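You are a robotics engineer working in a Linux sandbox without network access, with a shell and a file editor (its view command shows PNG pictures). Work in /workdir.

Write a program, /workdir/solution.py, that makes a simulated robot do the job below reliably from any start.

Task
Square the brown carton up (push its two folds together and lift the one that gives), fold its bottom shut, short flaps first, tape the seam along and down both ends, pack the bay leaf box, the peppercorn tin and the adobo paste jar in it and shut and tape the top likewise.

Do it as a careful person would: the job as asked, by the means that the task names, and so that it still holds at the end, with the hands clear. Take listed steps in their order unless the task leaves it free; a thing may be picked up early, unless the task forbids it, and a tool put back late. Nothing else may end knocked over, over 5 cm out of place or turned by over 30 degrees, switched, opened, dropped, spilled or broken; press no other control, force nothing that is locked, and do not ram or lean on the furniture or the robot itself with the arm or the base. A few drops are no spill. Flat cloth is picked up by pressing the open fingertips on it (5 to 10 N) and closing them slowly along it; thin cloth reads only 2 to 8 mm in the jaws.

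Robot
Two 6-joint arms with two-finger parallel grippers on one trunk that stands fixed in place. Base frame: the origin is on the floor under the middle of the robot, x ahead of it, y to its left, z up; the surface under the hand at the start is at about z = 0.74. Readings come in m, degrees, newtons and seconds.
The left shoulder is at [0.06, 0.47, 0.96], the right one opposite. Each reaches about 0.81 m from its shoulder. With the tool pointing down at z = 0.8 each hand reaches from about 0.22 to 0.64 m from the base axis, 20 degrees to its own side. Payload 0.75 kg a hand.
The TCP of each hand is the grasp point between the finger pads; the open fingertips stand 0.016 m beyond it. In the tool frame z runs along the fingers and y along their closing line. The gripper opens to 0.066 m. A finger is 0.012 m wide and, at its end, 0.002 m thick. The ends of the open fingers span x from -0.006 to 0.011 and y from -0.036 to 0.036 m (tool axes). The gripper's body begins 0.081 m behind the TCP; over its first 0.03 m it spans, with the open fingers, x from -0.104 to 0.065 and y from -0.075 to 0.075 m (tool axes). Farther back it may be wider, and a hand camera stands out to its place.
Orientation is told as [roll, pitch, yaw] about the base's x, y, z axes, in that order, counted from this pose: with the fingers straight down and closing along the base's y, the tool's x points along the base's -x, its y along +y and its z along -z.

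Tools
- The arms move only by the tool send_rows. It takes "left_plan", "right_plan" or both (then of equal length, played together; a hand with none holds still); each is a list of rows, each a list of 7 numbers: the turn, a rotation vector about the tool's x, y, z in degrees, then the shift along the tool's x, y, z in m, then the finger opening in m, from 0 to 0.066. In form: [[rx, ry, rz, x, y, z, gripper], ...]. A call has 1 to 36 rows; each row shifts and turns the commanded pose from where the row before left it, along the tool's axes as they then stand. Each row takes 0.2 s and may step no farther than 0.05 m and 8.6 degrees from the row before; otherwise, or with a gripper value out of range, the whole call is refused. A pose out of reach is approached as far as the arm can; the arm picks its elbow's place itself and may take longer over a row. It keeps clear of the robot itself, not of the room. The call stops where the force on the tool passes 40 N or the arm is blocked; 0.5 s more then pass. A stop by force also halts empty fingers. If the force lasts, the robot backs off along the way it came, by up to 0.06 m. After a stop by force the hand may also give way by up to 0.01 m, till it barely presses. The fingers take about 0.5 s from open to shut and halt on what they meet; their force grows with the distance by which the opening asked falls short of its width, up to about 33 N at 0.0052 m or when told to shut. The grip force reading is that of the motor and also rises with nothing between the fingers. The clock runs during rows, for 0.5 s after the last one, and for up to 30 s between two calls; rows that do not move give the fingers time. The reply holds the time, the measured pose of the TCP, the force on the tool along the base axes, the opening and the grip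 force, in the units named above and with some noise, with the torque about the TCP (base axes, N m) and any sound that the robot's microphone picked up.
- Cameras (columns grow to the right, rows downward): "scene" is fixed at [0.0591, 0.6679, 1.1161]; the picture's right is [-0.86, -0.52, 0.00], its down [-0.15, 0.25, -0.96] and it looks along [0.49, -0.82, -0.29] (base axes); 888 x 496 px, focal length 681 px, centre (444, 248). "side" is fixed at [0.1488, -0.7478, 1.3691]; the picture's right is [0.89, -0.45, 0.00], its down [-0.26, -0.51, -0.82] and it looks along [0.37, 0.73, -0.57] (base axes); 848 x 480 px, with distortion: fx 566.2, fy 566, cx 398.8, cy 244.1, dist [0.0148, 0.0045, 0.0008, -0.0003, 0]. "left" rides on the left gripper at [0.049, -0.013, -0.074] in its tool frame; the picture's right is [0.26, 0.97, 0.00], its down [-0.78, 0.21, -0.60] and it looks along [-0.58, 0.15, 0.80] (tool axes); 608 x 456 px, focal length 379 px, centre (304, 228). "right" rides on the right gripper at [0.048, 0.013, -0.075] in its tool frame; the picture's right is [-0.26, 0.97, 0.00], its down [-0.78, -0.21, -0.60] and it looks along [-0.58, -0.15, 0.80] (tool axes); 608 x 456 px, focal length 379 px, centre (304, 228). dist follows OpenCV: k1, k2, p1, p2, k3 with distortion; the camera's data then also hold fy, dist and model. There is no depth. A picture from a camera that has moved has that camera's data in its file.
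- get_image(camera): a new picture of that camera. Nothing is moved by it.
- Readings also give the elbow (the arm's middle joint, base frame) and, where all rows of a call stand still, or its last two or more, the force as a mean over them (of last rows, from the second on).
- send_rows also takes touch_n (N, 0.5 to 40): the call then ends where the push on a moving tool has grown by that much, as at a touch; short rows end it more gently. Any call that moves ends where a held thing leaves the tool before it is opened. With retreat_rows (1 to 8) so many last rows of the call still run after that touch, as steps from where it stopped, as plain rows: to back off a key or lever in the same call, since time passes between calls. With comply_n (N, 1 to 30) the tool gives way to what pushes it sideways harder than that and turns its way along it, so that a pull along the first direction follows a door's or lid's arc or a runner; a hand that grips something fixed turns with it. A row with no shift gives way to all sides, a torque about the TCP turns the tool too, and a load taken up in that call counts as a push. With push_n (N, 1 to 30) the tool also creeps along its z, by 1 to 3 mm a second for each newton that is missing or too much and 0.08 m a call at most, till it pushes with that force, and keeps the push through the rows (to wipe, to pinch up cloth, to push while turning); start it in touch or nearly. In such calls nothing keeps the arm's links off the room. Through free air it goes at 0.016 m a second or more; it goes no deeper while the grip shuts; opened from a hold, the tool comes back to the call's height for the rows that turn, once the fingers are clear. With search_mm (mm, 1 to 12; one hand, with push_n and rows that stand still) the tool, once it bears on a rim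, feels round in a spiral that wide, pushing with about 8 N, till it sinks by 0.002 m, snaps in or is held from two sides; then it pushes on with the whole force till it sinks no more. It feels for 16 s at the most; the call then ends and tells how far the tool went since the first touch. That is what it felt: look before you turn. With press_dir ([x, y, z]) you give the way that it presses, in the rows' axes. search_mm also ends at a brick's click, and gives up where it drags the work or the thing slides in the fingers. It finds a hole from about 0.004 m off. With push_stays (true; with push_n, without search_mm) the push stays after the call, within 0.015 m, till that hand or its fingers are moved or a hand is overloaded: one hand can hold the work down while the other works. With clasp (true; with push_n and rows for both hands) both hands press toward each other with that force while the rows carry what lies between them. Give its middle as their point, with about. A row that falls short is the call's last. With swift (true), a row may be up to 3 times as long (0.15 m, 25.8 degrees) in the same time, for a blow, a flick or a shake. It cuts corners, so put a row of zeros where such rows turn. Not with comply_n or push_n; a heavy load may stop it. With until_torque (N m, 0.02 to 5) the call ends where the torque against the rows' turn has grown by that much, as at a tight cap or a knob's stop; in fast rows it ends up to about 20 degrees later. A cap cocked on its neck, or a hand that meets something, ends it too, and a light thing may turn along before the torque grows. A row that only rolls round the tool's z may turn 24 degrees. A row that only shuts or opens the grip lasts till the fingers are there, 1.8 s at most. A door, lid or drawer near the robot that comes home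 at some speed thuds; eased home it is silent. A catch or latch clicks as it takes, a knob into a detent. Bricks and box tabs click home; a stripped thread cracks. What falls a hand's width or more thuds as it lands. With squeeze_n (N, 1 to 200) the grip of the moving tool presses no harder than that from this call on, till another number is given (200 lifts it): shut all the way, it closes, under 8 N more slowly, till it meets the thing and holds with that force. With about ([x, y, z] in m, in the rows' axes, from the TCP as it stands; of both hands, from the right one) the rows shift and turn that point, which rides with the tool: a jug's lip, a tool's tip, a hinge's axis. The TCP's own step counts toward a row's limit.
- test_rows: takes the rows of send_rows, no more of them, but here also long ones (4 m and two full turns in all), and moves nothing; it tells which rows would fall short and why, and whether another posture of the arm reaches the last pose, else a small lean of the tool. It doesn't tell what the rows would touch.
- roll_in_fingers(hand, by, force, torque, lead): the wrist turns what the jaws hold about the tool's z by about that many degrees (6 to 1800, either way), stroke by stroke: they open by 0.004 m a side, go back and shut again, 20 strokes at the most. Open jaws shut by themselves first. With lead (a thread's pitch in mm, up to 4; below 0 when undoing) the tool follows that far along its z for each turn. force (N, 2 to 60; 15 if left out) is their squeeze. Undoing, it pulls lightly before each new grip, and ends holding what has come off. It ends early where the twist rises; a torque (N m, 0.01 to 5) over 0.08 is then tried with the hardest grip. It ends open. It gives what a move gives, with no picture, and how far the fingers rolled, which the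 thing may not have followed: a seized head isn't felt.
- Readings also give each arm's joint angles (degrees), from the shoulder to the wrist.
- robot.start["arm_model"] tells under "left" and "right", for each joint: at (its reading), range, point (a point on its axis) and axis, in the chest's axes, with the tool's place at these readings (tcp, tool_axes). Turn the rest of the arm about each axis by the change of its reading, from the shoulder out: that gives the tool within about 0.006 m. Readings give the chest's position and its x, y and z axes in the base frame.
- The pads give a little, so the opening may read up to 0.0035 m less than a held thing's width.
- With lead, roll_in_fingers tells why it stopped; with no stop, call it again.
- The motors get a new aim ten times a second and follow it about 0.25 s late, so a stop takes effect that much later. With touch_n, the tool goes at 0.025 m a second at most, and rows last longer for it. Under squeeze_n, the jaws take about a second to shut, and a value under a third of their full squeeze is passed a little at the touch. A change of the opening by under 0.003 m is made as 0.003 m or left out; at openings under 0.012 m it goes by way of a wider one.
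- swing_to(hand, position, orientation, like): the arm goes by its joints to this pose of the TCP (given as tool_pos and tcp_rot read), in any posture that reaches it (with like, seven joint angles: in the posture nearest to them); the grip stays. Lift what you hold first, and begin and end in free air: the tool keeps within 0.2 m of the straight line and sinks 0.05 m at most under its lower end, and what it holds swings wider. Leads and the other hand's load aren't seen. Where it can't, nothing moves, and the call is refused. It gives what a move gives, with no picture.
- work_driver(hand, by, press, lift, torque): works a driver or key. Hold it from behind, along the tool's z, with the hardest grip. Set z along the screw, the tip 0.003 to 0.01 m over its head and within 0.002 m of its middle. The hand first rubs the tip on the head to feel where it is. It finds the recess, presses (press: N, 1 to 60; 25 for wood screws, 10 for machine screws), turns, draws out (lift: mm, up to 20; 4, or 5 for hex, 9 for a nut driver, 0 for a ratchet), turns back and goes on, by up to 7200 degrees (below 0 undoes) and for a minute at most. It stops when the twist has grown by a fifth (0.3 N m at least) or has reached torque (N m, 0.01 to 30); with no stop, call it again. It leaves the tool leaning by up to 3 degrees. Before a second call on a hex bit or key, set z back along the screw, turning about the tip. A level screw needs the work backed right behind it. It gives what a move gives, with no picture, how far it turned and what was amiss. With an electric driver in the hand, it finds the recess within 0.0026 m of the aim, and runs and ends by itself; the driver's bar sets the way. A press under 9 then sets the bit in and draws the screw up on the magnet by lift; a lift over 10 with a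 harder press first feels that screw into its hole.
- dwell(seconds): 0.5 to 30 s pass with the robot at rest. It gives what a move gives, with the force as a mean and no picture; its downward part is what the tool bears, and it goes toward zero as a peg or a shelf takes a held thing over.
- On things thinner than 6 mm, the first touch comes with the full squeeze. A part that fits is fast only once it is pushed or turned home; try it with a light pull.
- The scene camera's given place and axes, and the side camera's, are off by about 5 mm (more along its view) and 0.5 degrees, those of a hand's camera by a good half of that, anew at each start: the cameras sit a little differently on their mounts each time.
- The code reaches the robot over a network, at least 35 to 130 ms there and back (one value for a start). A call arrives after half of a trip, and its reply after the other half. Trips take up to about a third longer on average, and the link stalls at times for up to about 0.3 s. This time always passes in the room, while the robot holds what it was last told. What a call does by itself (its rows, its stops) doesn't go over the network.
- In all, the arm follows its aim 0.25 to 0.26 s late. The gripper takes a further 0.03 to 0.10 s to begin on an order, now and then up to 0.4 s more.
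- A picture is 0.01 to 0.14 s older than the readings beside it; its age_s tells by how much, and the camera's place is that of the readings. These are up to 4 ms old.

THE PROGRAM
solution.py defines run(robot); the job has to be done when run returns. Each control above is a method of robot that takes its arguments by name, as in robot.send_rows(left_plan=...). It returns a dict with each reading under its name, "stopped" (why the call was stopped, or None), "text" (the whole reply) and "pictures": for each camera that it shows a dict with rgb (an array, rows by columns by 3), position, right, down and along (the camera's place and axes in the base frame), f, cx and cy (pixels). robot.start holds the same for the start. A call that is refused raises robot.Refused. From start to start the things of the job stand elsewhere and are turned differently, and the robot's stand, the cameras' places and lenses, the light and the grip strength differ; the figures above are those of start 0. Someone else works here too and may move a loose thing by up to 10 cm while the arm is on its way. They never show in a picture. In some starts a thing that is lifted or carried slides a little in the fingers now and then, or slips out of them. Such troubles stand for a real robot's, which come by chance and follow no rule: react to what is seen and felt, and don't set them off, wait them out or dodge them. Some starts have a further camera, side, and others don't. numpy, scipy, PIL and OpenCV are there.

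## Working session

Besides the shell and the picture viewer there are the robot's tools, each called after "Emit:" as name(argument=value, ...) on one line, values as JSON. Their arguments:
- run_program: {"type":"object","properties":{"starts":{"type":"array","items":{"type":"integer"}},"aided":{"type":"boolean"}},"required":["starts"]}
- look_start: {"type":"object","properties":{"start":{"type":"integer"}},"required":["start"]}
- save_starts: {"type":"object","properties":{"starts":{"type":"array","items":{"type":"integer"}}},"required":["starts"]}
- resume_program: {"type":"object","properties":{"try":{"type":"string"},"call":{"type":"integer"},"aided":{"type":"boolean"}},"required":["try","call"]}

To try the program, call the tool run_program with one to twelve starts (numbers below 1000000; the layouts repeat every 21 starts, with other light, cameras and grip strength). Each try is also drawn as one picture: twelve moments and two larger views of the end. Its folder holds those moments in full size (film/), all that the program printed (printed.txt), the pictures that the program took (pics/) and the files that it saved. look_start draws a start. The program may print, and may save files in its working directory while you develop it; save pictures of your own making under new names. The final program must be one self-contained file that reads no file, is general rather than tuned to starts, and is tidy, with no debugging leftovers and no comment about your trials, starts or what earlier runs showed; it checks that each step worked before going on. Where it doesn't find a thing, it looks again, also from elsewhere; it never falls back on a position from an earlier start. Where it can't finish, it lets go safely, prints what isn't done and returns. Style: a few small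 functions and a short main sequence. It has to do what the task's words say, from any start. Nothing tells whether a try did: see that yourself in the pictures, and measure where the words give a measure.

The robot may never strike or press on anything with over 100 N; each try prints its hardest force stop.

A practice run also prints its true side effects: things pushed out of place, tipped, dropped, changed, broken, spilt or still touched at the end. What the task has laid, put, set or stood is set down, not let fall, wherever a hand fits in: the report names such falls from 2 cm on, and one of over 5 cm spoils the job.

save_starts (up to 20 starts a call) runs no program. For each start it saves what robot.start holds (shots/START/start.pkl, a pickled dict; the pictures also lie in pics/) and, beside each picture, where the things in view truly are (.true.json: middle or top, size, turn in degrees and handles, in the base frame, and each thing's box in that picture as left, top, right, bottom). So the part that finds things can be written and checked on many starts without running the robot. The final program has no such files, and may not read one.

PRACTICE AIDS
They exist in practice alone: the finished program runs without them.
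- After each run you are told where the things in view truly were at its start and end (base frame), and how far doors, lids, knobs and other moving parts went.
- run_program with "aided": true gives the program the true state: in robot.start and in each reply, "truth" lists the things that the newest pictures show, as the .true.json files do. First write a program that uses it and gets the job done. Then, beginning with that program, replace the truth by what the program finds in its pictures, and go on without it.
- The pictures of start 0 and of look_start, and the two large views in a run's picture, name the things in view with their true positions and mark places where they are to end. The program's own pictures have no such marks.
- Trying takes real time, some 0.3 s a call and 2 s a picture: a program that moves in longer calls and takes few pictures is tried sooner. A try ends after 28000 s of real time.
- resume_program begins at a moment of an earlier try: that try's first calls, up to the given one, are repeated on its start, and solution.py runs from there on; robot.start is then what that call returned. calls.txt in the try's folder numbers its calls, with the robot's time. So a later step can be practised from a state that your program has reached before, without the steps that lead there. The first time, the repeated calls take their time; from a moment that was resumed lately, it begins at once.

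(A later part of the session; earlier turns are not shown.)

```bash
cd /workdir && cat lq; ./lq 069 'wall|\] up|\] top|rolled|\] off|nose down|heard|lifted|does not hold' 230 14 | head -150
```

```text
#!/bin/sh
# lq RUN pattern width maxlines : key lines of each start's log
cd /workdir; for d in runs/$1_start*; do echo "== ${d##*start}"; grep -E "$2" $d/log.txt | sed -e 's/ o0//g; s/ b [-0-9/]* t [-0-9/]* \([0-9]\)/ \1/' | cut -c1-${3:-130} | head -${4:-12}; done
== 316
[62] lifted t=127 l:e-2/-0/-0 F4/-2/1 o66 r:e-1/-1/0 F5/-1/-10 o22 w 2.0 482/-207/742 -95/0 | 521/-641/926 0/40 in hand -37/9/35 
[226] lifted t=418 l:e4/-1/-4 F-1/2/22 o66 r:e-1/-1/2 F3/-2/-10 o22 w 89.3 338/-177/866 -99/90 | 522/-661/959 0/3 in hand -37/9/4 
[228] nose down t=424 l:e4/-1/-4 F-1/1/22 o66 r:e-1/-3/2 F6/3/2 o22 w 89.3 338/-177/866 -99/90 | 348/-430/1112 173/52 in hand -47/23/3 
[236] wall 0.112 [ 0.08  -0.007 -0.027] t=431 l:e3/-1/-4 F-1/1/23 o66 r:e-6/15/3 F-4/-6/-7 o22 J2/-0/-1/1/-0/6 w 89.3 338/-177/866 -99/90 | 357/-321/1038 165/52 in hand -46/23/4 
[237] up t=433 l:e3/-1/-4 F-1/2/22 o66 r:e-7/17/2 F2/2/-11 o22 w 89.3 338/-177/866 -99/90 | 356/-319/1063 165/51 in hand -45/23/4 
[241] top [ 0.094 -0.003  0.011] t=439 l:e3/-1/-4 F-0/2/23 o66 r:e1/3/-9 F-2/-1/-1 o22 w 89.3 338/-177/866 -99/90 | 366/-320/1083 175/51 in hand -46/23/4 
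[242] rolled t=443 l:e3/-1/-4 F-1/1/22 o66 r:e-2/3/-11 F-4/-8/-8 o22 w 89.3 338/-177/866 -99/90 | 381/-208/1080 175/51 in hand -44/23/6 
[243] off t=448 l:e3/-1/-4 F-0/3/23 o66 r:e2/0/-2 F5/4/1 o22 w 89.3 338/-177/866 -99/90 | 351/-427/1139 173/52 in hand -47/23/3 
TROUBLE the tape does not hold the flaps @ ['tape_end']
== 318
[196] lifted t=369 l:e5/-2/1 F-1/4/26 o66 r:e0/2/3 F2/-2/-11 o22 w 89.5 340/-181/866 -101/90 | 462/-655/964 -11/1 in hand -43/17/1 
[198] nose down t=375 l:e5/-2/1 F-1/2/26 o66 r:e-1/-1/7 F6/3/2 o22 w 89.5 340/-181/866 -101/90 | 340/-433/1117 171/52 in hand -50/17/-2 
[205] wall 0.112 [ 0.083 -0.005 -0.028] t=382 l:e5/-2/1 F-1/3/26 o66 r:e-2/13/3 F-4/-7/-8 o22 w 89.5 340/-181/866 -101/90 | 355/-329/1038 164/50 in hand -50/17/-1 
[206] up t=384 l:e5/-2/1 F-2/3/26 o66 r:e-4/14/-0 F3/1/-9 o22 w 89.5 340/-181/866 -101/90 | 353/-327/1061 164/50 in hand -50/17/-1 
[210] top [ 0.095 -0.004  0.011] t=389 l:e6/-2/1 F-1/2/26 o66 r:e-0/3/-8 F-1/0/-0 o22 w 89.5 340/-181/866 -101/90 | 360/-325/1083 174/50 in hand -50/16/-0 
[211] rolled t=394 l:e6/-2/1 F-3/2/26 o66 r:e-1/5/-11 F-5/-9/-9 o22 w 89.5 340/-181/866 -101/90 | 380/-212/1080 174/50 in hand -50/17/-0 
[212] off t=398 l:e6/-2/1 F-1/3/26 o66 r:e-0/4/-1 F5/4/2 o22 w 89.5 340/-181/866 -101/90 | 341/-429/1139 172/51 in hand -50/17/-0 
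TROUBLE the tape does not hold the flaps @ ['tape_end']
== 320
[61] lifted t=108 l:e-1/1/0 F3/-1/1 o66 r:e-0/-1/0 F2/-1/-10 o22 w 2.0 338/-145/742 -60/0 | 533/-653/958 -20/3 in hand -51/15/3 
[227] lifted t=408 l:e2/-2/-1 F1/-1/24 o66 r:e-0/-0/0 F2/0/-10 o22 w 89.4 331/-187/866 -101/90 | 530/-724/928 -21/38 in hand -48/15/33 
[229] nose down t=414 l:e2/-2/-1 F1/1/25 o66 r:e1/-4/3 F6/3/1 o22 w 89.4 331/-187/866 -101/90 | 355/-447/1097 -172/88 in hand -43/18/32 
[236] wall 0.112 [ 0.106 -0.002 -0.033] t=421 l:e2/-2/-1 F0/1/24 o66 r:e-2/4/1 F-5/-12/-8 o23 w 89.4 331/-187/866 -101/90 | 366/-357/1021 -118/88 in hand -44/23/32 
[237] up t=423 l:e3/-1/-1 F0/0/26 o66 r:e-3/7/-2 F0/-3/-12 o23 w 89.4 332/-184/869 -101/90 | 365/-354/1045 -117/88 in hand -43/24/31 
[242] top [0.097 0.002 0.022] t=430 l:e3/-1/-1 F-0/2/24 o66 r:e0/-1/3 F1/-2/6 o22 w 89.5 332/-187/866 -101/90 | 374/-344/1075 -97/90 in hand -44/21/34 
[243] rolled t=435 l:e14/6/-1 F-0/5/27 o66 r:e11/-21/-5 F-5/-22/-7 o32 J-2/0/1/-2/1/-6 w 92.5 330/-175/874 -104/90 | 397/-278/1083 -114/75 in hand -41/43/25 
[244] off t=439 l:e5/-0/-1 F-0/2/25 o66 r:e1/9/2 F4/6/2 o22 w 92.3 327/-181/866 -104/90 | 354/-431/1111 117/89 in hand -54/18/40 
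TROUBLE the tape does not hold the flaps @ ['tape_end']
== 322
== 323
[59] lifted t=103 l:e-0/0/1 F3/-1/1 o66 r:e0/-2/1 F4/-1/-9 o22 w 2.0 445/-145/742 -90/0 | 498/-547/929 -1/40 in hand -46/15/33 
== 324
[69] lifted t=126 l:e-2/1/0 F4/-2/0 o66 r:e-0/-1/-0 F2/-2/-11 o22 w 2.0 450/-248/742 -82/0 | 493/-587/924 4/41 in hand -39/17/36 
[234] lifted t=409 l:e5/-0/-2 F-1/4/24 o66 r:e-1/-1/0 F2/-2/-10 o22 w 89.4 316/-198/866 -103/90 | 494/-671/923 3/42 in hand -38/18/38 
[236] nose down t=415 l:e5/0/-2 F-0/3/24 o66 r:e1/-1/5 F5/2/2 o22 w 89.4 316/-198/866 -103/90 | 339/-459/1095 -62/91 in hand -45/16/36 
    call 241 heard: rip
[241] wall 0.122 [ 0.114 -0.003 -0.032] t=420 l:e5/0/-2 F-1/3/24 o66 r:e-3/4/2 F-6/-10/-9 o22 w 89.3 316/-198/866 -103/90 | 351/-380/1017 -93/91 in hand -45/20/36 
    call 242 heard: rip
[242] up t=422 l:e5/0/-2 F-1/4/25 o66 r:e-3/7/-1 F2/-4/-12 o22 w 89.3 316/-198/866 -103/90 | 350/-377/1040 -98/90 in hand -45/20/36 
[247] top [0.095 0.004 0.022] t=428 l:e4/-1/-2 F-0/2/25 o66 r:e2/1/3 F2/-1/10 o22 w 89.3 312/-197/866 -103/90 | 362/-359/1073 -90/92 in hand -46/21/35 
[248] rolled t=432 l:e14/5/-1 F3/2/27 o66 r:e11/-18/-7 F-5/-23/-7 o33 J-2/1/1/-2/1/-7 w 92.4 308/-187/872 -107/90 | 388/-292/1079 -111/76 in hand -41/42/28 
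    call 249 heard: snap
[249] off t=437 l:e6/0/-2 F2/-0/25 o66 r:e1/10/1 F5/4/3 o22 w 92.3 305/-191/866 -107/90 | 331/-444/1110 151/86 in hand -59/16/35 
TROUBLE the tape does not hold the flaps @ ['tape_end']
== 326
[231] lifted t=407 l:e4/-2/-3 F-2/3/24 o66 r:e3/-1/2 F2/-2/-10 o22 w 89.6 341/-176/866 -99/90 | 569/-645/940 16/25 in hand -53/13/24 
[233] nose down t=412 l:e4/-2/-3 F-2/3/23 o66 r:e3/-1/7 F6/3/2 o22 w 89.6 341/-176/866 -99/90 | 371/-432/1107 178/76 in hand -37/16/29 
[240] wall 0.112 [ 0.108 -0.002 -0.032] t=418 l:e4/-2/-3 F-1/3/23 o66 r:e-1/3/2 F-5/-12/-8 o22 w 89.6 341/-176/867 -99/90 | 380/-344/1028 -163/77 in hand -36/20/30 
[241] up t=420 l:e6/-1/-3 F1/2/25 o66 r:e-2/6/-2 F1/-3/-11 o23 w 89.6 341/-173/869 -99/90 | 379/-341/1050 -165/76 in hand -36/20/30 
[246] top [ 0.095 -0.     0.017] t=426 l:e4/-2/-3 F0/1/23 o66 r:e-0/-0/-2 F2/3/2 o22 w 89.6 340/-176/866 -99/90 | 387/-327/1075 -170/81 in hand -37/17/35 
[247] rolled t=431 l:e4/-2/-3 F0/1/23 o66 r:e0/-0/-2 F-4/-8/-5 o22 w 89.6 340/-176/866 -99/90 | 404/-215/1075 -167/82 in hand -37/16/35 
[248] off t=435 l:e4/-2/-3 F0/1/23 o66 r:e1/-0/1 F6/4/3 o22 w 89.6 340/-176/866 -99/90 | 373/-432/1127 -175/81 in hand -37/17/35 
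TROUBLE the tape does not hold the flaps @ ['tape_end']
[305] lifted t=525 l:e4/-0/-3 F1/1/22 o66 r:e-2/1/1 F4/-2/-10 o22 w 89.6 344/-160/866 -105/90 | 562/-644/932 15/30 in hand -53/13/30 
[307] nose down t=530 l:e4/-0/-3 F-0/0/22 o66 r:e-2/-1/-0 F6/5/1 o22 w 89.6 344/-160/866 -105/90 | 343/-418/1096 174/79 in hand -38/15/34 
[314] wall 0.112 [ 0.11  -0.003 -0.032] t=536 l:e4/-0/-3 F0/-0/21 o66 r:e-3/1/2 F-5/-12/-7 o22 w 89.6 344/-160/867 -105/90 | 364/-334/1024 -166/80 in hand -38/19/35 
[315] up t=538 l:e7/1/-2 F-3/4/22 o66 r:e-3/4/0 F1/-4/-12 o22 w 89.6 345/-155/871 -105/90 | 363/-329/1048 -172/80 in hand -38/18/34 
[319] top [0.09  0.001 0.02 ] t=544 l:e5/1/-3 F-1/2/21 o66 r:e1/3/0 F-0/-0/7 o22 w 89.6 344/-160/866 -105/90 | 374/-311/1074 -179/81 in hand -39/16/37 
[320] rolled t=548 l:e5/0/-3 F-0/2/21 o66 r:e-0/1/-0 F-5/-9/-1 o22 w 89.6 344/-160/866 -105/90 | 402/-203/1074 -180/80 in hand -40/14/36 
== 327
[61] lifted t=126 l:e-1/0/1 F4/-1/1 o66 r:e-1/1/1 F2/-1/-11 o22 w 2.0 495/-234/742 -100/0 | 471/-617/932 -5/34 in hand -45/17/31 
[291] lifted t=522 l:e5/-1/-1 F0/2/25 o66 r:e1/-2/0 F2/-1/-11 o22 w 89.2 363/-171/866 -109/90 | 472/-676/929 -7/35 in hand -44/17/32 
[293] nose down t=528 l:e5/-1/-1 F-0/1/24 o66 r:e2/1/1 F7/5/1 o22 w 89.3 363/-171/866 -109/90 | 355/-427/1096 179/85 in hand -43/17/31 
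[301] wall 0.112 [ 0.106 -0.006 -0.029] t=535 l:e5/-1/-1 F-1/2/25 o66 r:e-5/3/5 F-6/-12/-8 o23 w 89.3 363/-171/866 -109/90 | 375/-345/1025 -147/85 in hand -43/22/31 
[302] up t=537 l:e5/-1/-1 F-1/2/24 o66 r:e-5/6/4 F0/-4/-10 o23 w 89.3 363/-171/866 -109/90 | 375/-343/1050 -143/85 in hand -43/23/32 
[308] top [0.093 0.005 0.022] t=545 l:e5/-1/-1 F1/2/25 o66 r:e3/0/2 F0/1/11 o22 w 89.3 363/-171/866 -109/90 | 391/-328/1074 -160/86 in hand -45/18/34 
[309] rolled t=550 l:e5/-1/-1 F0/1/25 o66 r:e2/-4/2 F-4/-8/0 o22 w 89.3 363/-171/866 -109/90 | 426/-225/1074 -160/86 in hand -46/17/33 
[310] off t=554 l:e5/-1/-2 F-0/1/24 o66 r:e-0/1/2 F6/5/2 o22 w 89.3 363/-171/866 -109/90 | 353/-428/1124 -170/86 in hand -45/17/34 
TROUBLE the tape does not hold the flaps @ ['tape_end']
== 329
[59] lifted t=113 l:e-5/0/0 F3/-0/1 o66 r:e-0/-1/1 F1/-1/-11 o22 w 2.0 414/-201/742 -69/0 | 454/-538/951 16/13 in hand -57/18/11 
[248] lifted t=440 l:e5/0/-3 F-2/1/24 o66 r:e-1/-2/-1 F2/-1/-10 o22 w 89.3 341/-174/866 -97/90 | 452/-676/957 13/3 in hand -56/18/3 
[250] nose down t=445 l:e5/0/-3 F-1/2/23 o66 r:e1/-3/1 F7/3/1 o22 w 89.3 341/-174/866 -97/90 | 359/-430/1111 176/52 in hand -41/15/8 
[259] wall 0.112 [ 0.079 -0.006 -0.026] t=453 l:e5/0/-3 F0/2/23 o66 r:e-5/16/5 F-5/-7/-8 o22 w 89.3 341/-174/866 -97/90 | 364/-319/1041 167/51 in hand -42/15/7 
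[260] up t=456 l:e5/0/-3 F-1/2/24 o66 r:e-6/16/2 F2/1/-10 o22 w 89.3 341/-174/866 -97/90 | 362/-319/1064 167/51 in hand -42/15/7 
[264] top [ 0.097 -0.001  0.015] t=461 l:e5/0/-3 F-1/2/23 o66 r:e-0/-1/-5 F3/3/0 o22 w 89.3 341/-174/866 -97/90 | 371/-322/1087 176/51 in hand -41/15/7 
[265] rolled t=466 l:e5/0/-3 F-2/2/24 o66 r:e-1/2/-11 F-5/-9/-9 o22 w 89.3 341/-174/866 -97/90 | 384/-206/1081 176/51 in hand -43/14/6 
[266] off t=470 l:e5/0/-3 F-0/3/23 o66 r:e1/-1/-2 F7/5/2 o22 w 89.2 341/-174/866 -97/90 | 359/-427/1140 175/51 in hand -41/15/8 
TROUBLE the tape does not hold the flaps @ ['tape_end']
[325] lifted t=568 l:e3/-1/-3 F-1/2/23 o66 r:e-1/-0/2 F2/-0/-12 o22 w 89.1 337/-164/866 -102/90 | 452/-674/962 13/2 in hand -56/19/1 
[327] nose down t=574 l:e3/-1/-4 F-1/2/22 o66 r:e-0/-1/5 F5/4/0 o22 w 89.1 337/-164/866 -102/90 | 335/-416/1117 170/50 in hand -41/14/6 
[334] wall 0.112 [ 0.084 -0.007 -0.028] t=580 l:e3/-1/-4 F-1/2/22 o66 r:e-4/12/3 F-4/-7/-9 o22 w 89.1 337/-164/866 -102/90 | 348/-313/1040 163/50 in hand -42/14/5 
[335] up t=582 l:e3/-1/-4 F-0/1/22 o66 r:e-4/14/2 F1/2/-10 o22 w 89.1 337/-164/866 -102/90 | 348/-311/1066 163/49 in hand -42/14/5 
[339] top [ 0.093 -0.001  0.012] t=588 l:e3/-1/-4 F-1/1/22 o66 r:e2/2/-7 F-2/-1/-2 o22 w 89.1 337/-164/866 -102/90 | 358/-308/1086 173/49 in hand -42/14/5 
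== 331
[286] lifted t=505 l:e5/0/-1 F-2/2/25 o66 r:e2/-2/0 F2/-1/-10 o22 w 89.7 313/-171/866 -101/90 | 374/-593/925 8/40 in hand -35/15/36 
[288] nose down t=510 l:e5/0/-1 F-2/2/25 o66 r:e1/1/2 F5/2/-1 o22 w 89.7 313/-171/866 -101/90 | 342/-428/1093 -100/90 in hand -47/21/33 
[295] wall 0.112 [ 0.102 -0.002 -0.03 ] t=517 l:e5/0/-1 F-1/3/25 o66 r:e-1/4/3 F-4/-10/-7 o23 w 89.7 313/-171/866 -101/90 | 355/-342/1020 -101/90 in hand -45/27/33 
    call 296 heard: rip
[296] up t=518 l:e5/0/-1 F-2/3/25 o66 r:e-3/8/0 F1/-3/-11 o24 w 89.7 313/-171/866 -101/90 | 353/-339/1044 -97/91 in hand -45/28/33 
    call 300 heard: rip
[300] top [0.094 0.007 0.025] t=524 l:e5/0/-1 F-1/2/24 o66 r:e3/-0/6 F-0/-1/13 o22 w 89.7 308/-170/866 -101/90 | 364/-325/1074 -93/90 in hand -49/21/35 
    call 301 heard: rip, rip, rip
[301] rolled t=528 l:e5/0/-1 F-0/2/24 o66 r:e2/1/5 F-3/-7/4 o22 w 89.7 308/-170/866 -101/90 | 384/-212/1074 -103/90 in hand -48/21/35 
    call 302 heard: snap
[302] off t=533 l:e5/-0/-1 F-1/1/24 o66 r:e-0/3/-3 F5/4/2 o22 w 89.7 308/-170/866 -101/90 | 340/-426/1113 -115/89 in hand -51/21/36 
TROUBLE the tape does not hold the flaps @ ['tape_end']
[355] lifted t=619 l:e11/4/-2 F-3/10/26 o66 r:e1/1/2 F2/-2/-11 o22 w 89.9 340/-198/866 -93/90 | 373/-662/928 7/41 in hand -31/15/35 
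[357] nose down t=625 l:e11/4/-2 F-3/9/26 o66 r:e1/0/3 F8/2/1 o22 w 89.9 340/-198/866 -93/90 | 405/-450/1097 -83/90 in hand -44/22/31 
== 332
[61] lifted t=116 l:e0/3/1 F4/-2/-0 o66 r:e-1/-1/-1 F2/-0/-10 o22 w 2.0 327/-218/742 -91/0 | 389/-583/956 15/6 in hand -58/18/3 
== 335
[202] lifted t=360 l:e2/-2/-0 F-1/1/24 o66 r:e3/-2/2 F4/-1/-10 o22 w 89.6 344/-186/866 -98/90 | 597/-607/959 -19/3 in hand -36/18/4 
[204] nose down t=367 l:e2/-2/-0 F-2/3/24 o66 r:e2/-1/4 F8/2/0 o22 w 89.6 344/-186/866 -98/90 | 371/-443/1110 174/66 in hand -47/17/9 
[211] wall 0.112 [ 0.105 -0.004 -0.031] t=373 l:e2/-2/-0 F-2/2/24 o66 r:e-3/7/3 F-5/-10/-6 o23 w 89.6 344/-186/866 -98/90 | 379/-352/1035 -172/67 in hand -47/20/9 
[212] up t=375 l:e2/-2/-0 F-1/3/23 o66 r:e-3/10/7 F1/-3/-6 o23 w 89.5 344/-186/866 -98/90 | 379/-347/1064 -175/67 in hand -46/21/9 
[217] top [ 0.095 -0.003  0.013] t=382 l:e2/-2/-0 F-0/2/25 o66 r:e0/0/-7 F0/-1/-1 o22 w 89.5 344/-186/866 -98/90 | 382/-336/1077 178/65 in hand -51/17/10 
[218] rolled t=386 l:e2/-2/-0 F-1/2/25 o66 r:e-3/3/-9 F-5/-9/-9 o22 w 89.5 344/-186/866 -98/90 | 395/-222/1075 179/65 in hand -51/17/9 
[219] off t=390 l:e2/-2/-0 F-2/1/23 o66 r:e-0/2/-2 F6/4/2 o22 w 89.5 344/-186/866 -98/90 | 368/-441/1132 176/66 in hand -49/18/11 
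TROUBLE the tape does not hold the flaps @ ['tape_end']
```

```bash
cd /workdir && cat tm; ./tm 069; grep -h "saw tape gun" runs/069_start{316,329,332,331}/log.txt | cut -c1-110 | head -30; tail -32 runs/069_start332/log.txt | cut -c1-200
```

```text
#!/bin/sh
cd /workdir; for d in runs/$1_*; do s=$(stat -c %Y $d/solution.py); e=$(stat -c %Y $d/log.txt); echo ${d#runs/} $(date -d @$s +%H:%M:%S) $(date -d @$e +%H:%M:%S) $((e-s))s $(tail -1 $d/calls.txt); done
069_start316 23:52:40 00:41:27 2927s 333 624.6 s get_image
069_start318 23:51:51 00:32:23 2432s 254 473.8 s send_rows
069_start320 23:53:37 00:43:59 3022s 354 649.6 s get_image
069_start322 23:52:45 00:05:56 791s 120 215.9 s send_rows
069_start323 23:53:36 00:31:26 2270s 277 493.0 s send_rows
069_start324 23:51:53 00:35:31 2618s 286 509.5 s send_rows
069_start326 23:53:42 00:41:19 2857s 357 609.9 s send_rows
069_start327 23:51:52 00:43:17 3085s 336 594.2 s get_image
069_start329 23:53:43 00:54:19 3636s 474 823.7 s get_image
069_start331 23:52:40 01:10:13 4653s 636 1100.5 s get_image
069_start332 23:52:44 00:45:15 3151s 354 627.5 s get_image
069_start335 23:51:54 00:32:19 2425s 254 457.8 s send_rows
      saw tape gun [ 0.488 -0.634] 1.6 err [8 7] 0.6  share 0.84 views 2
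      saw tape gun [ 0.488 -0.634] 1.2 err [8 7] 0.2  share 0.86 views 2
      saw tape gun [ 0.488 -0.633] 1.5 err [8 8] 0.5  share 0.77 views 1
      saw tape gun [ 0.489 -0.654] 1.1 err [9 8] 0.1 old share 0.89 views 2
      saw tape gun [ 0.489 -0.653] 1.4 err [9 9] 0.4  share 0.85 views 1
      saw tape gun [ 0.401 -0.553] 14.2 err [-7 -4] -1.8  share 0.77 views 2
      saw tape gun [ 0.401 -0.554] 13.8 err [-7 -5] -2.2  share 0.70 views 2
      saw tape gun [ 0.403 -0.551] 14.4 err [-5 -2] -1.6  share 0.73 views 1
      saw tape gun [ 0.398 -0.689] 12.5 err [-9 -5] -1.5 old share 0.79 views 2
      saw tape gun [ 0.402 -0.687] 12.5 err [-5 -3] -1.5  share 0.73 views 1
      saw tape gun [ 0.398 -0.689] 11.9 err [-9 -5] -2.1  share 0.80 views 2
      saw tape gun [ 0.402 -0.686] 12.1 err [-5 -2] -1.9  share 0.77 views 1
      saw tape gun [ 0.399 -0.692] 13.6 err [-9 -5] -1.4  share 0.78 views 2
      saw tape gun [ 0.402 -0.689] 13.8 err [-6 -2] -1.2  share 0.79 views 1
      saw tape gun [ 0.337 -0.598] 13.9 err [-9 -3] -1.1  share 0.83 views 2
      saw tape gun [ 0.337 -0.598] 13.7 err [-9 -3] -1.3  share 0.78 views 2
      saw tape gun [ 0.338 -0.596] 14.1 err [-8 -1] -0.9  share 0.74 views 1
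      saw tape gun [ 0.305 -0.813] -145.0 err [-112  -52] -2.0 old share 0.16 views 2
      saw tape gun [ 0.156 -0.783] -156.1 err [-261  -22] -13.1 old share 0.56 views 2
      saw tape gun [ 0.167 -0.844] -121.2 err [-174 -146] 34.8  share 0.10 views 1
      saw tape gun [ 0.313 -0.683] 0.9 err [-27  15] -23.1 old share 0.38 views 2
      saw tape gun [ 0.311 -0.673] -13.4 err [-7 -1] -33.4  share 0.47 views 1
      saw tape gun [ 0.103 -0.716] -163.4 err [-214  -44] -3.4 old share 0.58 views 2
      saw tape gun [ 0.107 -0.776] -129.4 err [-197 -122] 33.6  share 0.15 views 1
      saw tape gun [ 0.285 -0.646] -6.6 err [-18   7] -22.6 old share 0.39 views 2
      saw tape gun [ 0.284 -0.638] -21.7 err [-7 -2] -33.7  share 0.42 views 1
      saw tape gun [ 0.34  -0.594] 8.7 err [9 3] -0.3  share 0.76 views 2
      saw tape gun [ 0.34  -0.595] 8.7 err [9 2] -0.3 old share 0.78 views 2
      saw tape gun [ 0.341 -0.593] 8.9 err [10  4] -0.1  share 0.76 views 1
      saw tape gun [ 0.344 -0.666] 7.6 err [10  1] -0.4 old share 0.79 views 2
      saw carton [ 0.415 -0.193] -101.9 err [-8 -4] -0.1   w 89.7 | inv/-101/0.6/90/90/89/88 0.83 35.7k | inv/-101/0.6/87/87/50/45 0.83 34.7k | inv/-101/0.5/87/87/45/0 0.60 31.1k
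    gaps before [np.float64(0.112), np.float64(0.032)]
      found tape gun 0.16
      found tape gun 0.13
      found tape gun 0.23
      saw tape gun [ 0.103 -0.716] -163.4 err [-214  -44] -3.4 old share 0.58 views 2
      saw tape gun [ 0.107 -0.776] -129.4 err [-197 -122] 33.6  share 0.15 views 1
TROUBLE the tape gun has moved @ ['tape_end', 'fetch_gun', 'take_gun', 'hover_over']
      saw carton [ 0.414 -0.189] -102.9 err [-8 -2] 0.1   w 89.6 | inv/-102/0.1/90/90/89/86 0.70 63.2k | inv/-102/0.5/87/87/56/53 0.78 64.4k
    site [ 0.406 -0.185] -98 cost 0.0 {} present 3.3
[330] follow 40 k1.00 lag-14 t=586 l:e12/4/2 F-6/11/3 o0 r:e-3/4/-5 F15/8/3 o30 w 89.7 b 87/88/52/55 t 0/-0/0/2 362/-170/866 -104/90
[331] follow 50 k0.75 lag-3 t=586 l:e7/2/3 F-3/5/3 o0 r:e1/1/1 F13/8/5 o29 w 89.7 b 87/88/52/57 t 0/-0/2/1 358/-170/866 -104/90
[332] follow 60 k0.64 lag2 t=588 l:e0/-1/2 F-3/7/3 o0 r:e3/0/1 F-6/-6/3 o29 w 89.8 b 88/88/60/62 t 0/-0/6/1 352/-169/866 -104/89
[333] follow 70 k0.72 lag5 t=588 l:e-3/-3/2 F-4/9/2 o0 r:e5/-0/2 F-4/-5/3 o29 w 89.8 b 88/88/65/68 t 0/-0/8/1 349/-168/866 -104/90
[334] follow 80 k0.92 lag4 t=589 l:e-5/-3/1 F-4/12/4 o0 r:e5/-1/2 F-4/-4/5 o28 w 89.7 b 89/89/72/78 t 0/-0/9/1 348/-168/866 -104/90
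[340] left ready t=600 l:e-0/1/1 F0/-2/-5 o66 r:e1/-2/0 F-7/-5/11 o0 w 89.6 b 90/90/53/90 t 0/-0/-2/6 354/-171/866 -104/90
[342] held t=606 l:e3/0/3 F-5/5/22 o66 r:e1/-2/-0 F-5/-4/11 o0 w 89.6 b 90/90/90/90 t 0/-0/-2/6 354/-171/866 -104/90
[343] out t=608 l:e3/0/3 F-4/5/24 o66 r:e0/-2/5 F-13/-8/-5 o0 w 89.6 b 90/90/90/90 t 0/-0/-2/6 354/-171/866 -104/90
      saw carton [ 0.421 -0.193] -103.8 err [-7 -3] -0.1   w 89.6 | inv/-103/0.6/90/90/91/89 0.82 35.5k | inv/-103/0.7/87/87/82/42 0.83 34.9k | inv/-103/0.4/87/87/46/0 0.61 31.4k
    gaps before [np.float64(0.112), np.float64(0.032)]
      found tape gun 0.15
      found tape gun 0.23
      saw tape gun [ 0.285 -0.646] -6.6 err [-18   7] -22.6 old share 0.39 views 2
      saw tape gun [ 0.284 -0.638] -21.7 err [-7 -2] -33.7  share 0.42 views 1
TROUBLE the tape gun has moved @ ['tape_end', 'fetch_gun', 'take_gun', 'hover_over']
FAILED
  File "solution.py", line 1740, in tape_end
  File "solution.py", line 1630, in fetch_gun
  File "solution.py", line 1235, in take_gun
  File "solution.py", line 811, in hover_over
    raise Trouble(f'the {kind.name} has moved')
<run_path>.Trouble: the tape gun has moved
```

```bash
cd /workdir && sed -n '/CHECKPOINT upend/,$p' runs/069_start331/log.txt | grep -vE "wedge|follow|\] short|\] ready|\] open" | sed -e 's/ o0//g' | cut -c1-250 | head -110
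```

```text
CHECKPOINT upend 157
    site [ 0.387 -0.181] -99 cost 0.3 {} present 0.7
[165] left off t=294 l:e2/0/-3 F11/-8/-2 r:e-1/2/-4 F1/1/6 o30 w 91.6 b 41/83/1/1 t 0/0/1/0 308/-177/866 -101/90
[167] deep t=303 l:e0/1/-2 F5/-4/-3 r:e-2/-0/-5 F0/2/6 o30 w 91.1 b 41/116/1/1 t 0/0/1/0 306/-179/866 -101/90
[168] back t=306 l:e-0/1/-1 F5/-4/-2 r:e0/1/-2 F1/2/-5 o30 w 89.8 b 41/68/1/1 t 0/0/1/0 307/-180/866 -100/90
[171] deep t=320 l:e-1/1/0 F4/-2/-2 r:e-1/0/-5 F1/-1/6 o30 w 89.0 b 124/68/1/1 t 0/0/1/1 307/-180/866 -100/90
[172] back t=323 l:e-1/1/1 F4/-2/-1 r:e2/1/-3 F-10/-9/-5 o30 w 88.9 b 73/68/1/1 t 0/0/1/1 309/-176/866 -100/90
      saw carton [ 0.391 -0.19 ] -99.8 err [6 1] 0.2   w 88.9 | inv/-100/0.7/66/66/-0/3 0.80 68.3k | inv/-100/0.9/6/11/-0/3 0.80 63.5k
[202] out t=362 l:e1/-1/-1 F1/-4/-4 r:e1/2/1 F-3/-3/-5 o30 w 87.6 b 89/85/47/1 t 0/0/1/2 309/-175/866 -101/90
      saw carton [ 0.389 -0.19 ] -100.8 err [4 3] 0.3   w 87.6 | inv/-100/2.4/87/87/47/3 0.88 69.7k | inv/-100/2.2/64/64/12/3 0.78 68.7k
[227] left ready t=397 l:e1/2/1 F11/-14/-1 o66 r:e1/-1/-0 F-7/-5/12 w 89.6 b 90/90/45/90 t 0/0/-2/7 323/-179/866 -103/90
[229] held t=402 l:e3/0/-1 F-2/2/22 o66 r:e2/-1/-0 F-5/-3/11 w 89.6 b 90/90/90/90 t 0/0/-2/7 323/-179/866 -103/90
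[230] out t=405 l:e4/0/-1 F-1/3/24 o66 r:e3/-1/1 F0/-0/-4 w 89.6 b 90/90/90/53 t 0/0/2/4 318/-178/866 -103/90
      saw carton [ 0.396 -0.194] -102.7 err [4 2] 0.5   w 89.6 | inv/-101/0.4/90/90/89/90 0.86 33.5k | inv/-101/0.7/87/87/87/53 0.86 33.8k | inv/-101/0.0/87/87/29/3 0.63 30.7k
TROUBLE the long flaps are not shut @ ['tape_end', 'shut']
      saw carton [ 0.399 -0.193] -103.6 err [4 2] 0.6   w 89.5 | inv/-103/0.8/87/87/54/52 0.81 61.7k
    site [ 0.387 -0.181] -99 cost 0.3 {} present 7.6
[245] clasp 227 t=431 l:e1/-0/0 F-0/11/3 r:e3/0/1 F0/-10/-7 o54 w 89.6 b 87/87/53/52 t 0/0/1/2 321/-177/867 -104/90
[246] clasp 227 t=432 l:e-1/1/-4 F14/-2/-8 r:e-0/1/-1 F4/-9/-10 o54 w 89.9 b 87/87/52/52 t 0/0/1/2 319/-176/877 -104/90
[247] clasp 227 t=434 l:e-1/1/-6 F15/-2/-6 r:e-1/1/-2 F4/-9/-9 o54 w 89.9 b 87/87/52/52 t 0/0/1/2 318/-176/906 -104/90
[248] clasp 227 t=438 l:e-2/1/-3 F15/-3/-8 r:e-0/1/-0 F-6/-8/4 o54 w 89.9 b 87/87/52/52 t 0/0/1/2 305/-170/908 -100/90
[249] down t=440 l:e-2/1/0 F-8/17/6 r:e0/1/1 F-6/-10/5 o54 w 89.9 b 87/87/52/52 t 0/0/1/2 305/-171/867 -99/90
[252] free t=444 l:e1/2/-2 F12/-8/-5 r:e1/1/1 F0/1/-6 o54 w 89.9 b 87/87/52/52 t 0/0/1/1 306/-170/866 -99/90
      saw carton [ 0.386 -0.181] -98.9 err [4 2] 0.6   w 89.9 | inv/-99/0.6/87/87/53/52 0.86 61.4k | inv/-104/0.6/87/87/53/52 0.86 61.4k
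[268] left ready t=473 l:e-1/-1/-0 F-0/-1/3 o66 r:e1/-1/-0 F-7/-5/12 w 89.8 b 90/90/53/90 t 0/0/-2/7 313/-171/866 -101/90
[270] held t=478 l:e3/-0/-1 F-2/4/24 o66 r:e1/-1/-0 F-5/-4/11 w 89.8 b 90/90/90/90 t 0/0/-2/7 313/-171/866 -101/90
[271] out t=481 l:e4/0/-1 F-2/4/24 o66 r:e1/0/-1 F-0/1/-5 w 89.8 b 90/90/90/86 t 0/0/-2/7 313/-171/866 -101/90
      saw carton [ 0.391 -0.184] -100.3 err [3 2] 0.5   w 89.8 | inv/-99/0.4/90/90/89/89 0.85 34.1k | inv/-99/0.4/87/87/50/50 0.85 33.2k | inv/-99/0.3/87/87/31/30 0.81 33.3k
    gaps before [np.float64(0.112), np.float64(0.032)]
      saw tape gun [ 0.34  -0.595] 8.7 err [9 2] -0.3 old share 0.78 views 2
      saw tape gun [ 0.341 -0.593] 8.9 err [10  4] -0.1  share 0.76 views 1
[284] shut t=501 l:e5/-0/-1 F-1/3/24 o66 r:e-1/-1/-1 F1/-1/6 o22 w 89.7 b 90/90/90/86 t 0/0/-2/7 313/-171/866 -101/90 | 331/-596/769 9/0 in hand -40/16/-1 
[286] lifted t=505 l:e5/0/-1 F-2/2/25 o66 r:e2/-2/0 F2/-1/-10 o22 w 89.7 b 90/90/90/85 t 0/0/-2/7 313/-171/866 -101/90 | 374/-593/925 8/40 in hand -35/15/36 
[288] nose down t=510 l:e5/0/-1 F-2/2/25 o66 r:e1/1/2 F5/2/-1 o22 w 89.7 b 90/90/90/85 t 0/0/-2/7 313/-171/866 -101/90 | 342/-428/1093 -100/90 in hand -47/21/33 
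[295] wall 0.112 [ 0.102 -0.002 -0.03 ] t=517 l:e5/0/-1 F-1/3/25 o66 r:e-1/4/3 F-4/-10/-7 o23 w 89.7 b 90/90/90/85 t 0/0/-2/7 313/-171/866 -101/90 | 355/-342/1020 -101/90 in hand -45/27/33 
    call 296 heard: rip
[296] up t=518 l:e5/0/-1 F-2/3/25 o66 r:e-3/8/0 F1/-3/-11 o24 w 89.7 b 90/90/90/85 t 0/0/-2/7 313/-171/866 -101/90 | 353/-339/1044 -97/91 in hand -45/28/33 
    call 300 heard: rip
[300] top [0.094 0.007 0.025] t=524 l:e5/0/-1 F-1/2/24 o66 r:e3/-0/6 F-0/-1/13 o22 w 89.7 b 90/90/90/90 t 0/0/2/4 308/-170/866 -101/90 | 364/-325/1074 -93/90 in hand -49/21/35 
    call 301 heard: rip, rip, rip
[301] rolled t=528 l:e5/0/-1 F-0/2/24 o66 r:e2/1/5 F-3/-7/4 o22 w 89.7 b 90/90/90/90 t 0/0/2/4 308/-170/866 -101/90 | 384/-212/1074 -103/90 in hand -48/21/35 
    call 302 heard: snap
[302] off t=533 l:e5/-0/-1 F-1/1/24 o66 r:e-0/3/-3 F5/4/2 o22 w 89.7 b 90/90/90/90 t 0/0/2/4 308/-170/866 -101/90 | 340/-426/1113 -115/89 in hand -51/21/36 
[309] laid t=548 l:e-0/2/-2 F5/-6/-1 o66 r:e-2/-0/-0 F0/-1/18 o22 w 89.7 b 90/90/90/90 t 0/0/1/2 308/-170/866 -101/90 | 334/-668/769 8/0 in hand -43/16/0 
      saw carton [ 0.388 -0.182] -100.5 err [4 3] 0.3   w 89.7 | inv/-100/0.6/90/90/88/52 0.79 64.6k | inv/-100/0.6/87/87/83/46 0.78 64.6k
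TROUBLE the tape does not hold the flaps @ ['tape_end']
      saw carton [ 0.388 -0.182] -100.5 err [4 3] 0.3   w 89.7 | inv/-101/0.7/87/87/90/48 0.75 64.3k
    site [ 0.387 -0.181] -99 cost 0.3 {} present 0.4
[336] left ready t=585 l:e-0/-0/1 F-7/9/-1 o66 r:e0/1/-0 F-5/-4/16 w 89.7 b 90/90/90/90 t 0/0/0/8 338/-197/866 -93/90
[338] held t=591 l:e9/5/-1 F-2/9/27 o66 r:e2/0/-1 F-1/-2/16 w 89.7 b 90/90/90/90 t 0/0/-1/9 339/-197/866 -93/90
[339] out t=594 l:e10/5/-1 F-7/14/26 o66 r:e1/-2/-1 F-4/-3/-5 w 89.7 b 90/90/90/90 t 0/0/-1/9 339/-198/866 -93/90
      saw carton [ 0.419 -0.2  ] -92.2 err [3 1] 0.6   w 89.8 | inv/-101/0.1/90/90/90/90 0.75 34.6k | inv/-101/0.2/87/87/56/44 0.74 33.5k | inv/-101/-0.3/87/87/44/11 0.69 33.8k
    gaps before [np.float64(0.0), np.float64(0.032)]
      saw tape gun [ 0.344 -0.666] 7.6 err [10  1] -0.4 old share 0.79 views 2
      saw tape gun [ 0.345 -0.664] 7.9 err [11  3] -0.1  share 0.82 views 1
[353] shut t=615 l:e10/5/-1 F-4/10/26 o66 r:e1/-0/0 F-2/2/3 o22 w 89.8 b 90/90/90/90 t 0/0/-2/10 340/-198/866 -93/90 | 334/-667/769 8/0 in hand -36/16/0 
[355] lifted t=619 l:e11/4/-2 F-3/10/26 o66 r:e1/1/2 F2/-2/-11 o22 w 89.9 b 90/90/90/90 t 0/0/-2/10 340/-198/866 -93/90 | 373/-662/928 7/41 in hand -31/15/35 
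[357] nose down t=625 l:e11/4/-2 F-3/9/26 o66 r:e1/0/3 F8/2/1 o22 w 89.9 b 90/90/90/90 t 0/0/-2/10 340/-198/866 -93/90 | 405/-450/1097 -83/90 in hand -44/22/31 
    call 364 heard: rip
[364] wall 0.112 [ 0.098 -0.003 -0.033] t=631 l:e11/4/-2 F-3/9/26 o66 r:e-2/8/1 F-5/-10/-7 o23 w 89.9 b 90/90/90/90 t 0/0/-2/10 340/-198/866 -93/90 | 406/-359/1021 -87/91 in hand -43/28/31 
    call 365 heard: rip
[365] up t=633 l:e11/4/-2 F-2/9/26 o66 r:e-3/10/-1 F2/-2/-12 o24 w 89.9 b 90/90/90/90 t 0/0/-2/10 340/-198/866 -93/90 | 405/-357/1045 -92/90 in hand -42/28/31 
    call 368 heard: rip
[368] top [0.095 0.008 0.023] t=638 l:e11/4/-2 F-2/8/26 o66 r:e5/-0/3 F3/1/14 o22 w 90.0 b 90/90/90/90 t 0/0/-2/10 340/-198/866 -93/90 | 414/-344/1074 -80/91 in hand -47/21/33 
    call 369 heard: rip, rip, rip
[369] rolled t=642 l:e11/4/-2 F-3/9/25 o66 r:e3/0/3 F-3/-6/2 o22 w 90.0 b 90/90/90/90 t 0/0/-2/10 340/-199/866 -93/90 | 417/-230/1074 -94/90 in hand -46/21/33 
    call 370 heard: snap
[370] off t=646 l:e11/4/-2 F-2/8/26 o66 r:e2/2/-1 F7/3/1 o22 w 90.0 b 90/90/90/90 t 0/0/-2/10 340/-199/866 -93/90 | 405/-448/1121 -116/89 in hand -47/22/32 
[376] laid t=662 l:e-1/1/-1 F6/-6/-2 o66 r:e-1/2/1 F-2/4/16 o22 w 90.0 b 90/90/90/90 t -0/0/-1/1 348/-229/866 -88/90 | 330/-666/769 8/0 in hand -39/16/1 
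      saw carton [ 0.429 -0.226] -87.9 err [4 0] 0.4   w 90.0 | inv/-92/-2.2/90/90/90/86 0.72 66.7k | inv/-92/-2.1/87/87/89/44 0.69 66.2k
    tape gaps [np.float64(0.0), np.float64(0.032)]
CHECKPOINT b_tape1 382
    site [ 0.35 -0.18] -98 cost 1.4 {} 
[389] clasp t=682 l:e3/-0/-1 F-5/15/3 r:e2/-3/-0 F7/-10/-3 w 90.0 b 90/90/90/90 t -0/0/-1/1 348/-233/866 -88/90
[390] turned t=686 l:e3/0/-2 F-3/13/3 r:e0/-1/1 F2/-9/-5 w 90.0 b 90/90/90/90 t -0/0/-1/1 298/-140/869 -130/90
      saw carton [ 0.361 -0.188] -129.9 err [4 2] 0.5   w 90.0 | inv/-130/0.8/90/90/86/52 0.84 66.2k | inv/-88/0.8/90/90/86/52 0.84 66.2k
[401] clasp t=704 l:e-3/-2/0 F-10/16/3 r:e2/-1/1 F13/-5/-3 w 90.0 b 90/90/90/90 t -0/0/-1/1 299/-141/866 -130/90
[402] turned t=710 l:e3/2/-1 F-2/15/4 r:e1/1/1 F2/-7/-6 w 90.0 b 90/90/90/90 t -0/0/-0/1 381/-108/866 141/90
      saw carton [ 0.336 -0.167] -219.1 err [4 1] 0.4   w 90.0 | inv/-220/-0.7/90/90/127/89 0.93 68.3k | inv/-130/6.3/90/90/90/90 0.15 48.0k
[412] clasp t=729 l:e-4/-2/1 F-7/9/2 r:e2/-2/1 F12/-5/-5 w 90.0 b 90/90/90/90 t -0/0/-0/1 383/-110/866 140/90
[413] turned t=734 l:e3/2/1 F-6/15/4 r:e-1/0/1 F7/-8/-4 w 90.0 b 90/90/90/90 t -0/0/-0/1 418/-188/866 81/90
      saw carton [ 0.346 -0.175] -278.5 err [4 1] 0.7   w 90.0 | inv/-279/1.0/90/90/88/89 0.85 65.9k | inv/-219/-0.6/90/90/90/90 0.15 42.6k
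[424] clasp t=753 l:e5/1/-1 F-1/11/4 r:e-0/-1/-3 F-5/-8/3 w 90.0 b 90/90/90/90 t -0/0/-0/1 418/-190/866 81/90
[425] turned t=755 l:e4/2/-2 F-5/16/3 r:e-0/-0/-1 F-9/-6/2 w 90.0 b 90/90/90/90 t -0/0/-0/1 418/-189/866 80/90
      saw carton [ 0.346 -0.174] -279.4 err [4 2] 0.3   w 90.0 | inv/-279/1.0/90/90/88/88 0.90 66.0k | inv/-279/1.0/90/90/87/88 0.88 65.9k
[437] clasp t=776 l:e4/1/2 F-2/14/4 r:e5/-2/2 F-0/-10/-2 w 90.0 b 90/90/90/90 t -0/0/-0/1 418/-189/866 80/90
[438] turned t=778 l:e3/1/2 F-6/16/3 r:e0/-1/-1 F-7/-6/2 w 90.0 b 90/90/90/90 t -0/0/-0/1 418/-190/866 80/90
      saw carton [ 0.346 -0.175] -279.6 err [4 2] 0.7   w 90.0 | inv/-279/1.1/90/90/88/88 0.88 65.1k | inv/-279/1.1/90/90/88/88 0.87 65.1k
[450] clasp t=799 l:e5/-0/2 F-2/14/2 r:e4/-3/1 F-4/-8/2 w 90.0 b 90/90/90/90 t -0/0/-0/1 418/-192/866 80/90
[451] turned t=801 l:e2/1/2 F-5/15/4 r:e-0/-2/1 F-8/-6/2 w 90.0 b 90/90/90/90 t -0/0/-0/1 418/-191/866 80/90
      saw carton [ 0.346 -0.175] -279.9 err [4 2] 0.7   w 90.0 | inv/-279/1.1/90/90/89/89 0.89 65.0k | inv/-280/1.1/90/90/89/88 0.87 65.0k
TROUBLE the carton could not be moved to its place @ ['turn_round', 'bring']
      saw carton [ 0.346 -0.175] -279.8 err [4 2] 0.7   w 90.0 | inv/-280/1.0/90/90/89/89 0.80 64.6k
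    site [ 0.35 -0.18] -98 cost 1.4 {} 
[470] clasp t=827 l:e4/3/-1 F-1/12/1 r:e-0/0/-3 F-6/-11/1 w 90.0 b 90/90/90/90 t -0/0/-0/1 418/-190/866 79/90
[471] turned t=829 l:e2/3/1 F-5/16/4 r:e-2/1/-1 F-8/-7/2 w 90.0 b 90/90/90/90 t -0/0/-0/1 419/-188/866 79/90
      saw carton [ 0.347 -0.173] -280.2 err [4 1] 0.6   w 90.0 | inv/-279/1.0/90/90/88/88 0.88 65.8k | inv/-280/1.0/90/90/88/88 0.88 65.8k
[484] clasp t=850 l:e5/2/-1 F-3/14/2 r:e1/-1/-2 F-7/-9/2 w 90.0 b 90/90/90/90 t -0/0/-0/1 418/-189/866 79/90
[485] turned t=852 l:e5/3/2 F-6/16/3 r:e-1/1/-1 F-9/-6/1 w 90.0 b 90/90/90/90 t -0/0/-0/1 419/-188/866 79/90
      saw carton [ 0.347 -0.172] -280.6 err [4 1] 0.7   w 90.0 | inv/-279/1.1/90/90/53/89 0.84 64.4k | inv/-280/1.1/90/90/51/89 0.84 64.4k
[496] clasp t=872 l:e4/1/1 F-4/15/3 r:e0/-1/1 F-2/-10/-1 w 90.0 b 90/90/90/90 t -0/0/-0/1 419/-189/866 79/90
[497] turned t=874 l:e4/2/2 F-5/16/3 r:e-3/0/-1 F-8/-7/1 w 90.0 b 90/90/90/90 t -0/0/-0/1 419/-190/866 78/90
      saw carton [ 0.347 -0.173] -281.3 err [4 1] 0.8   w 90.0 | inv/-279/1.0/90/90/87/39 0.83 64.3k | inv/-281/1.2/90/90/48/89 0.89 64.6k
[510] clasp t=896 l:e6/0/0 F1/9/2 r:e4/-2/1 F-3/-9/-1 w 90.0 b 90/90/90/90 t -0/0/-0/1 419/-191/866 78/90
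[511] turned t=898 l:e3/1/1 F-5/16/4 r:e0/-1/1 F-7/-6/2 w 90.0 b 90/90/90/90 t -0/0/-0/1 419/-191/866 78/90
      saw carton [ 0.347 -0.174] -281.0 err [4 1] 0.6   w 90.0 | inv/-279/1.3/90/90/89/88 0.89 65.4k | inv/-281/1.3/90/90/89/88 0.88 65.4k
TROUBLE the carton could not be moved to its place @ ['turn_round', 'bring']
      saw carton [ 0.348 -0.174] -281.0 err [4 1] 0.6   w 90.0 | inv/-281/0.9/90/90/88/88 0.77 65.3k
    site [ 0.35 -0.18] -98 cost 1.4 {} 
[528] clasp t=922 l:e6/1/-1 F-4/15/1 r:e1/-1/-1 F-6/-9/2 w 90.0 b 90/90/90/90 t -0/0/-0/1 419/-192/866 78/90
```

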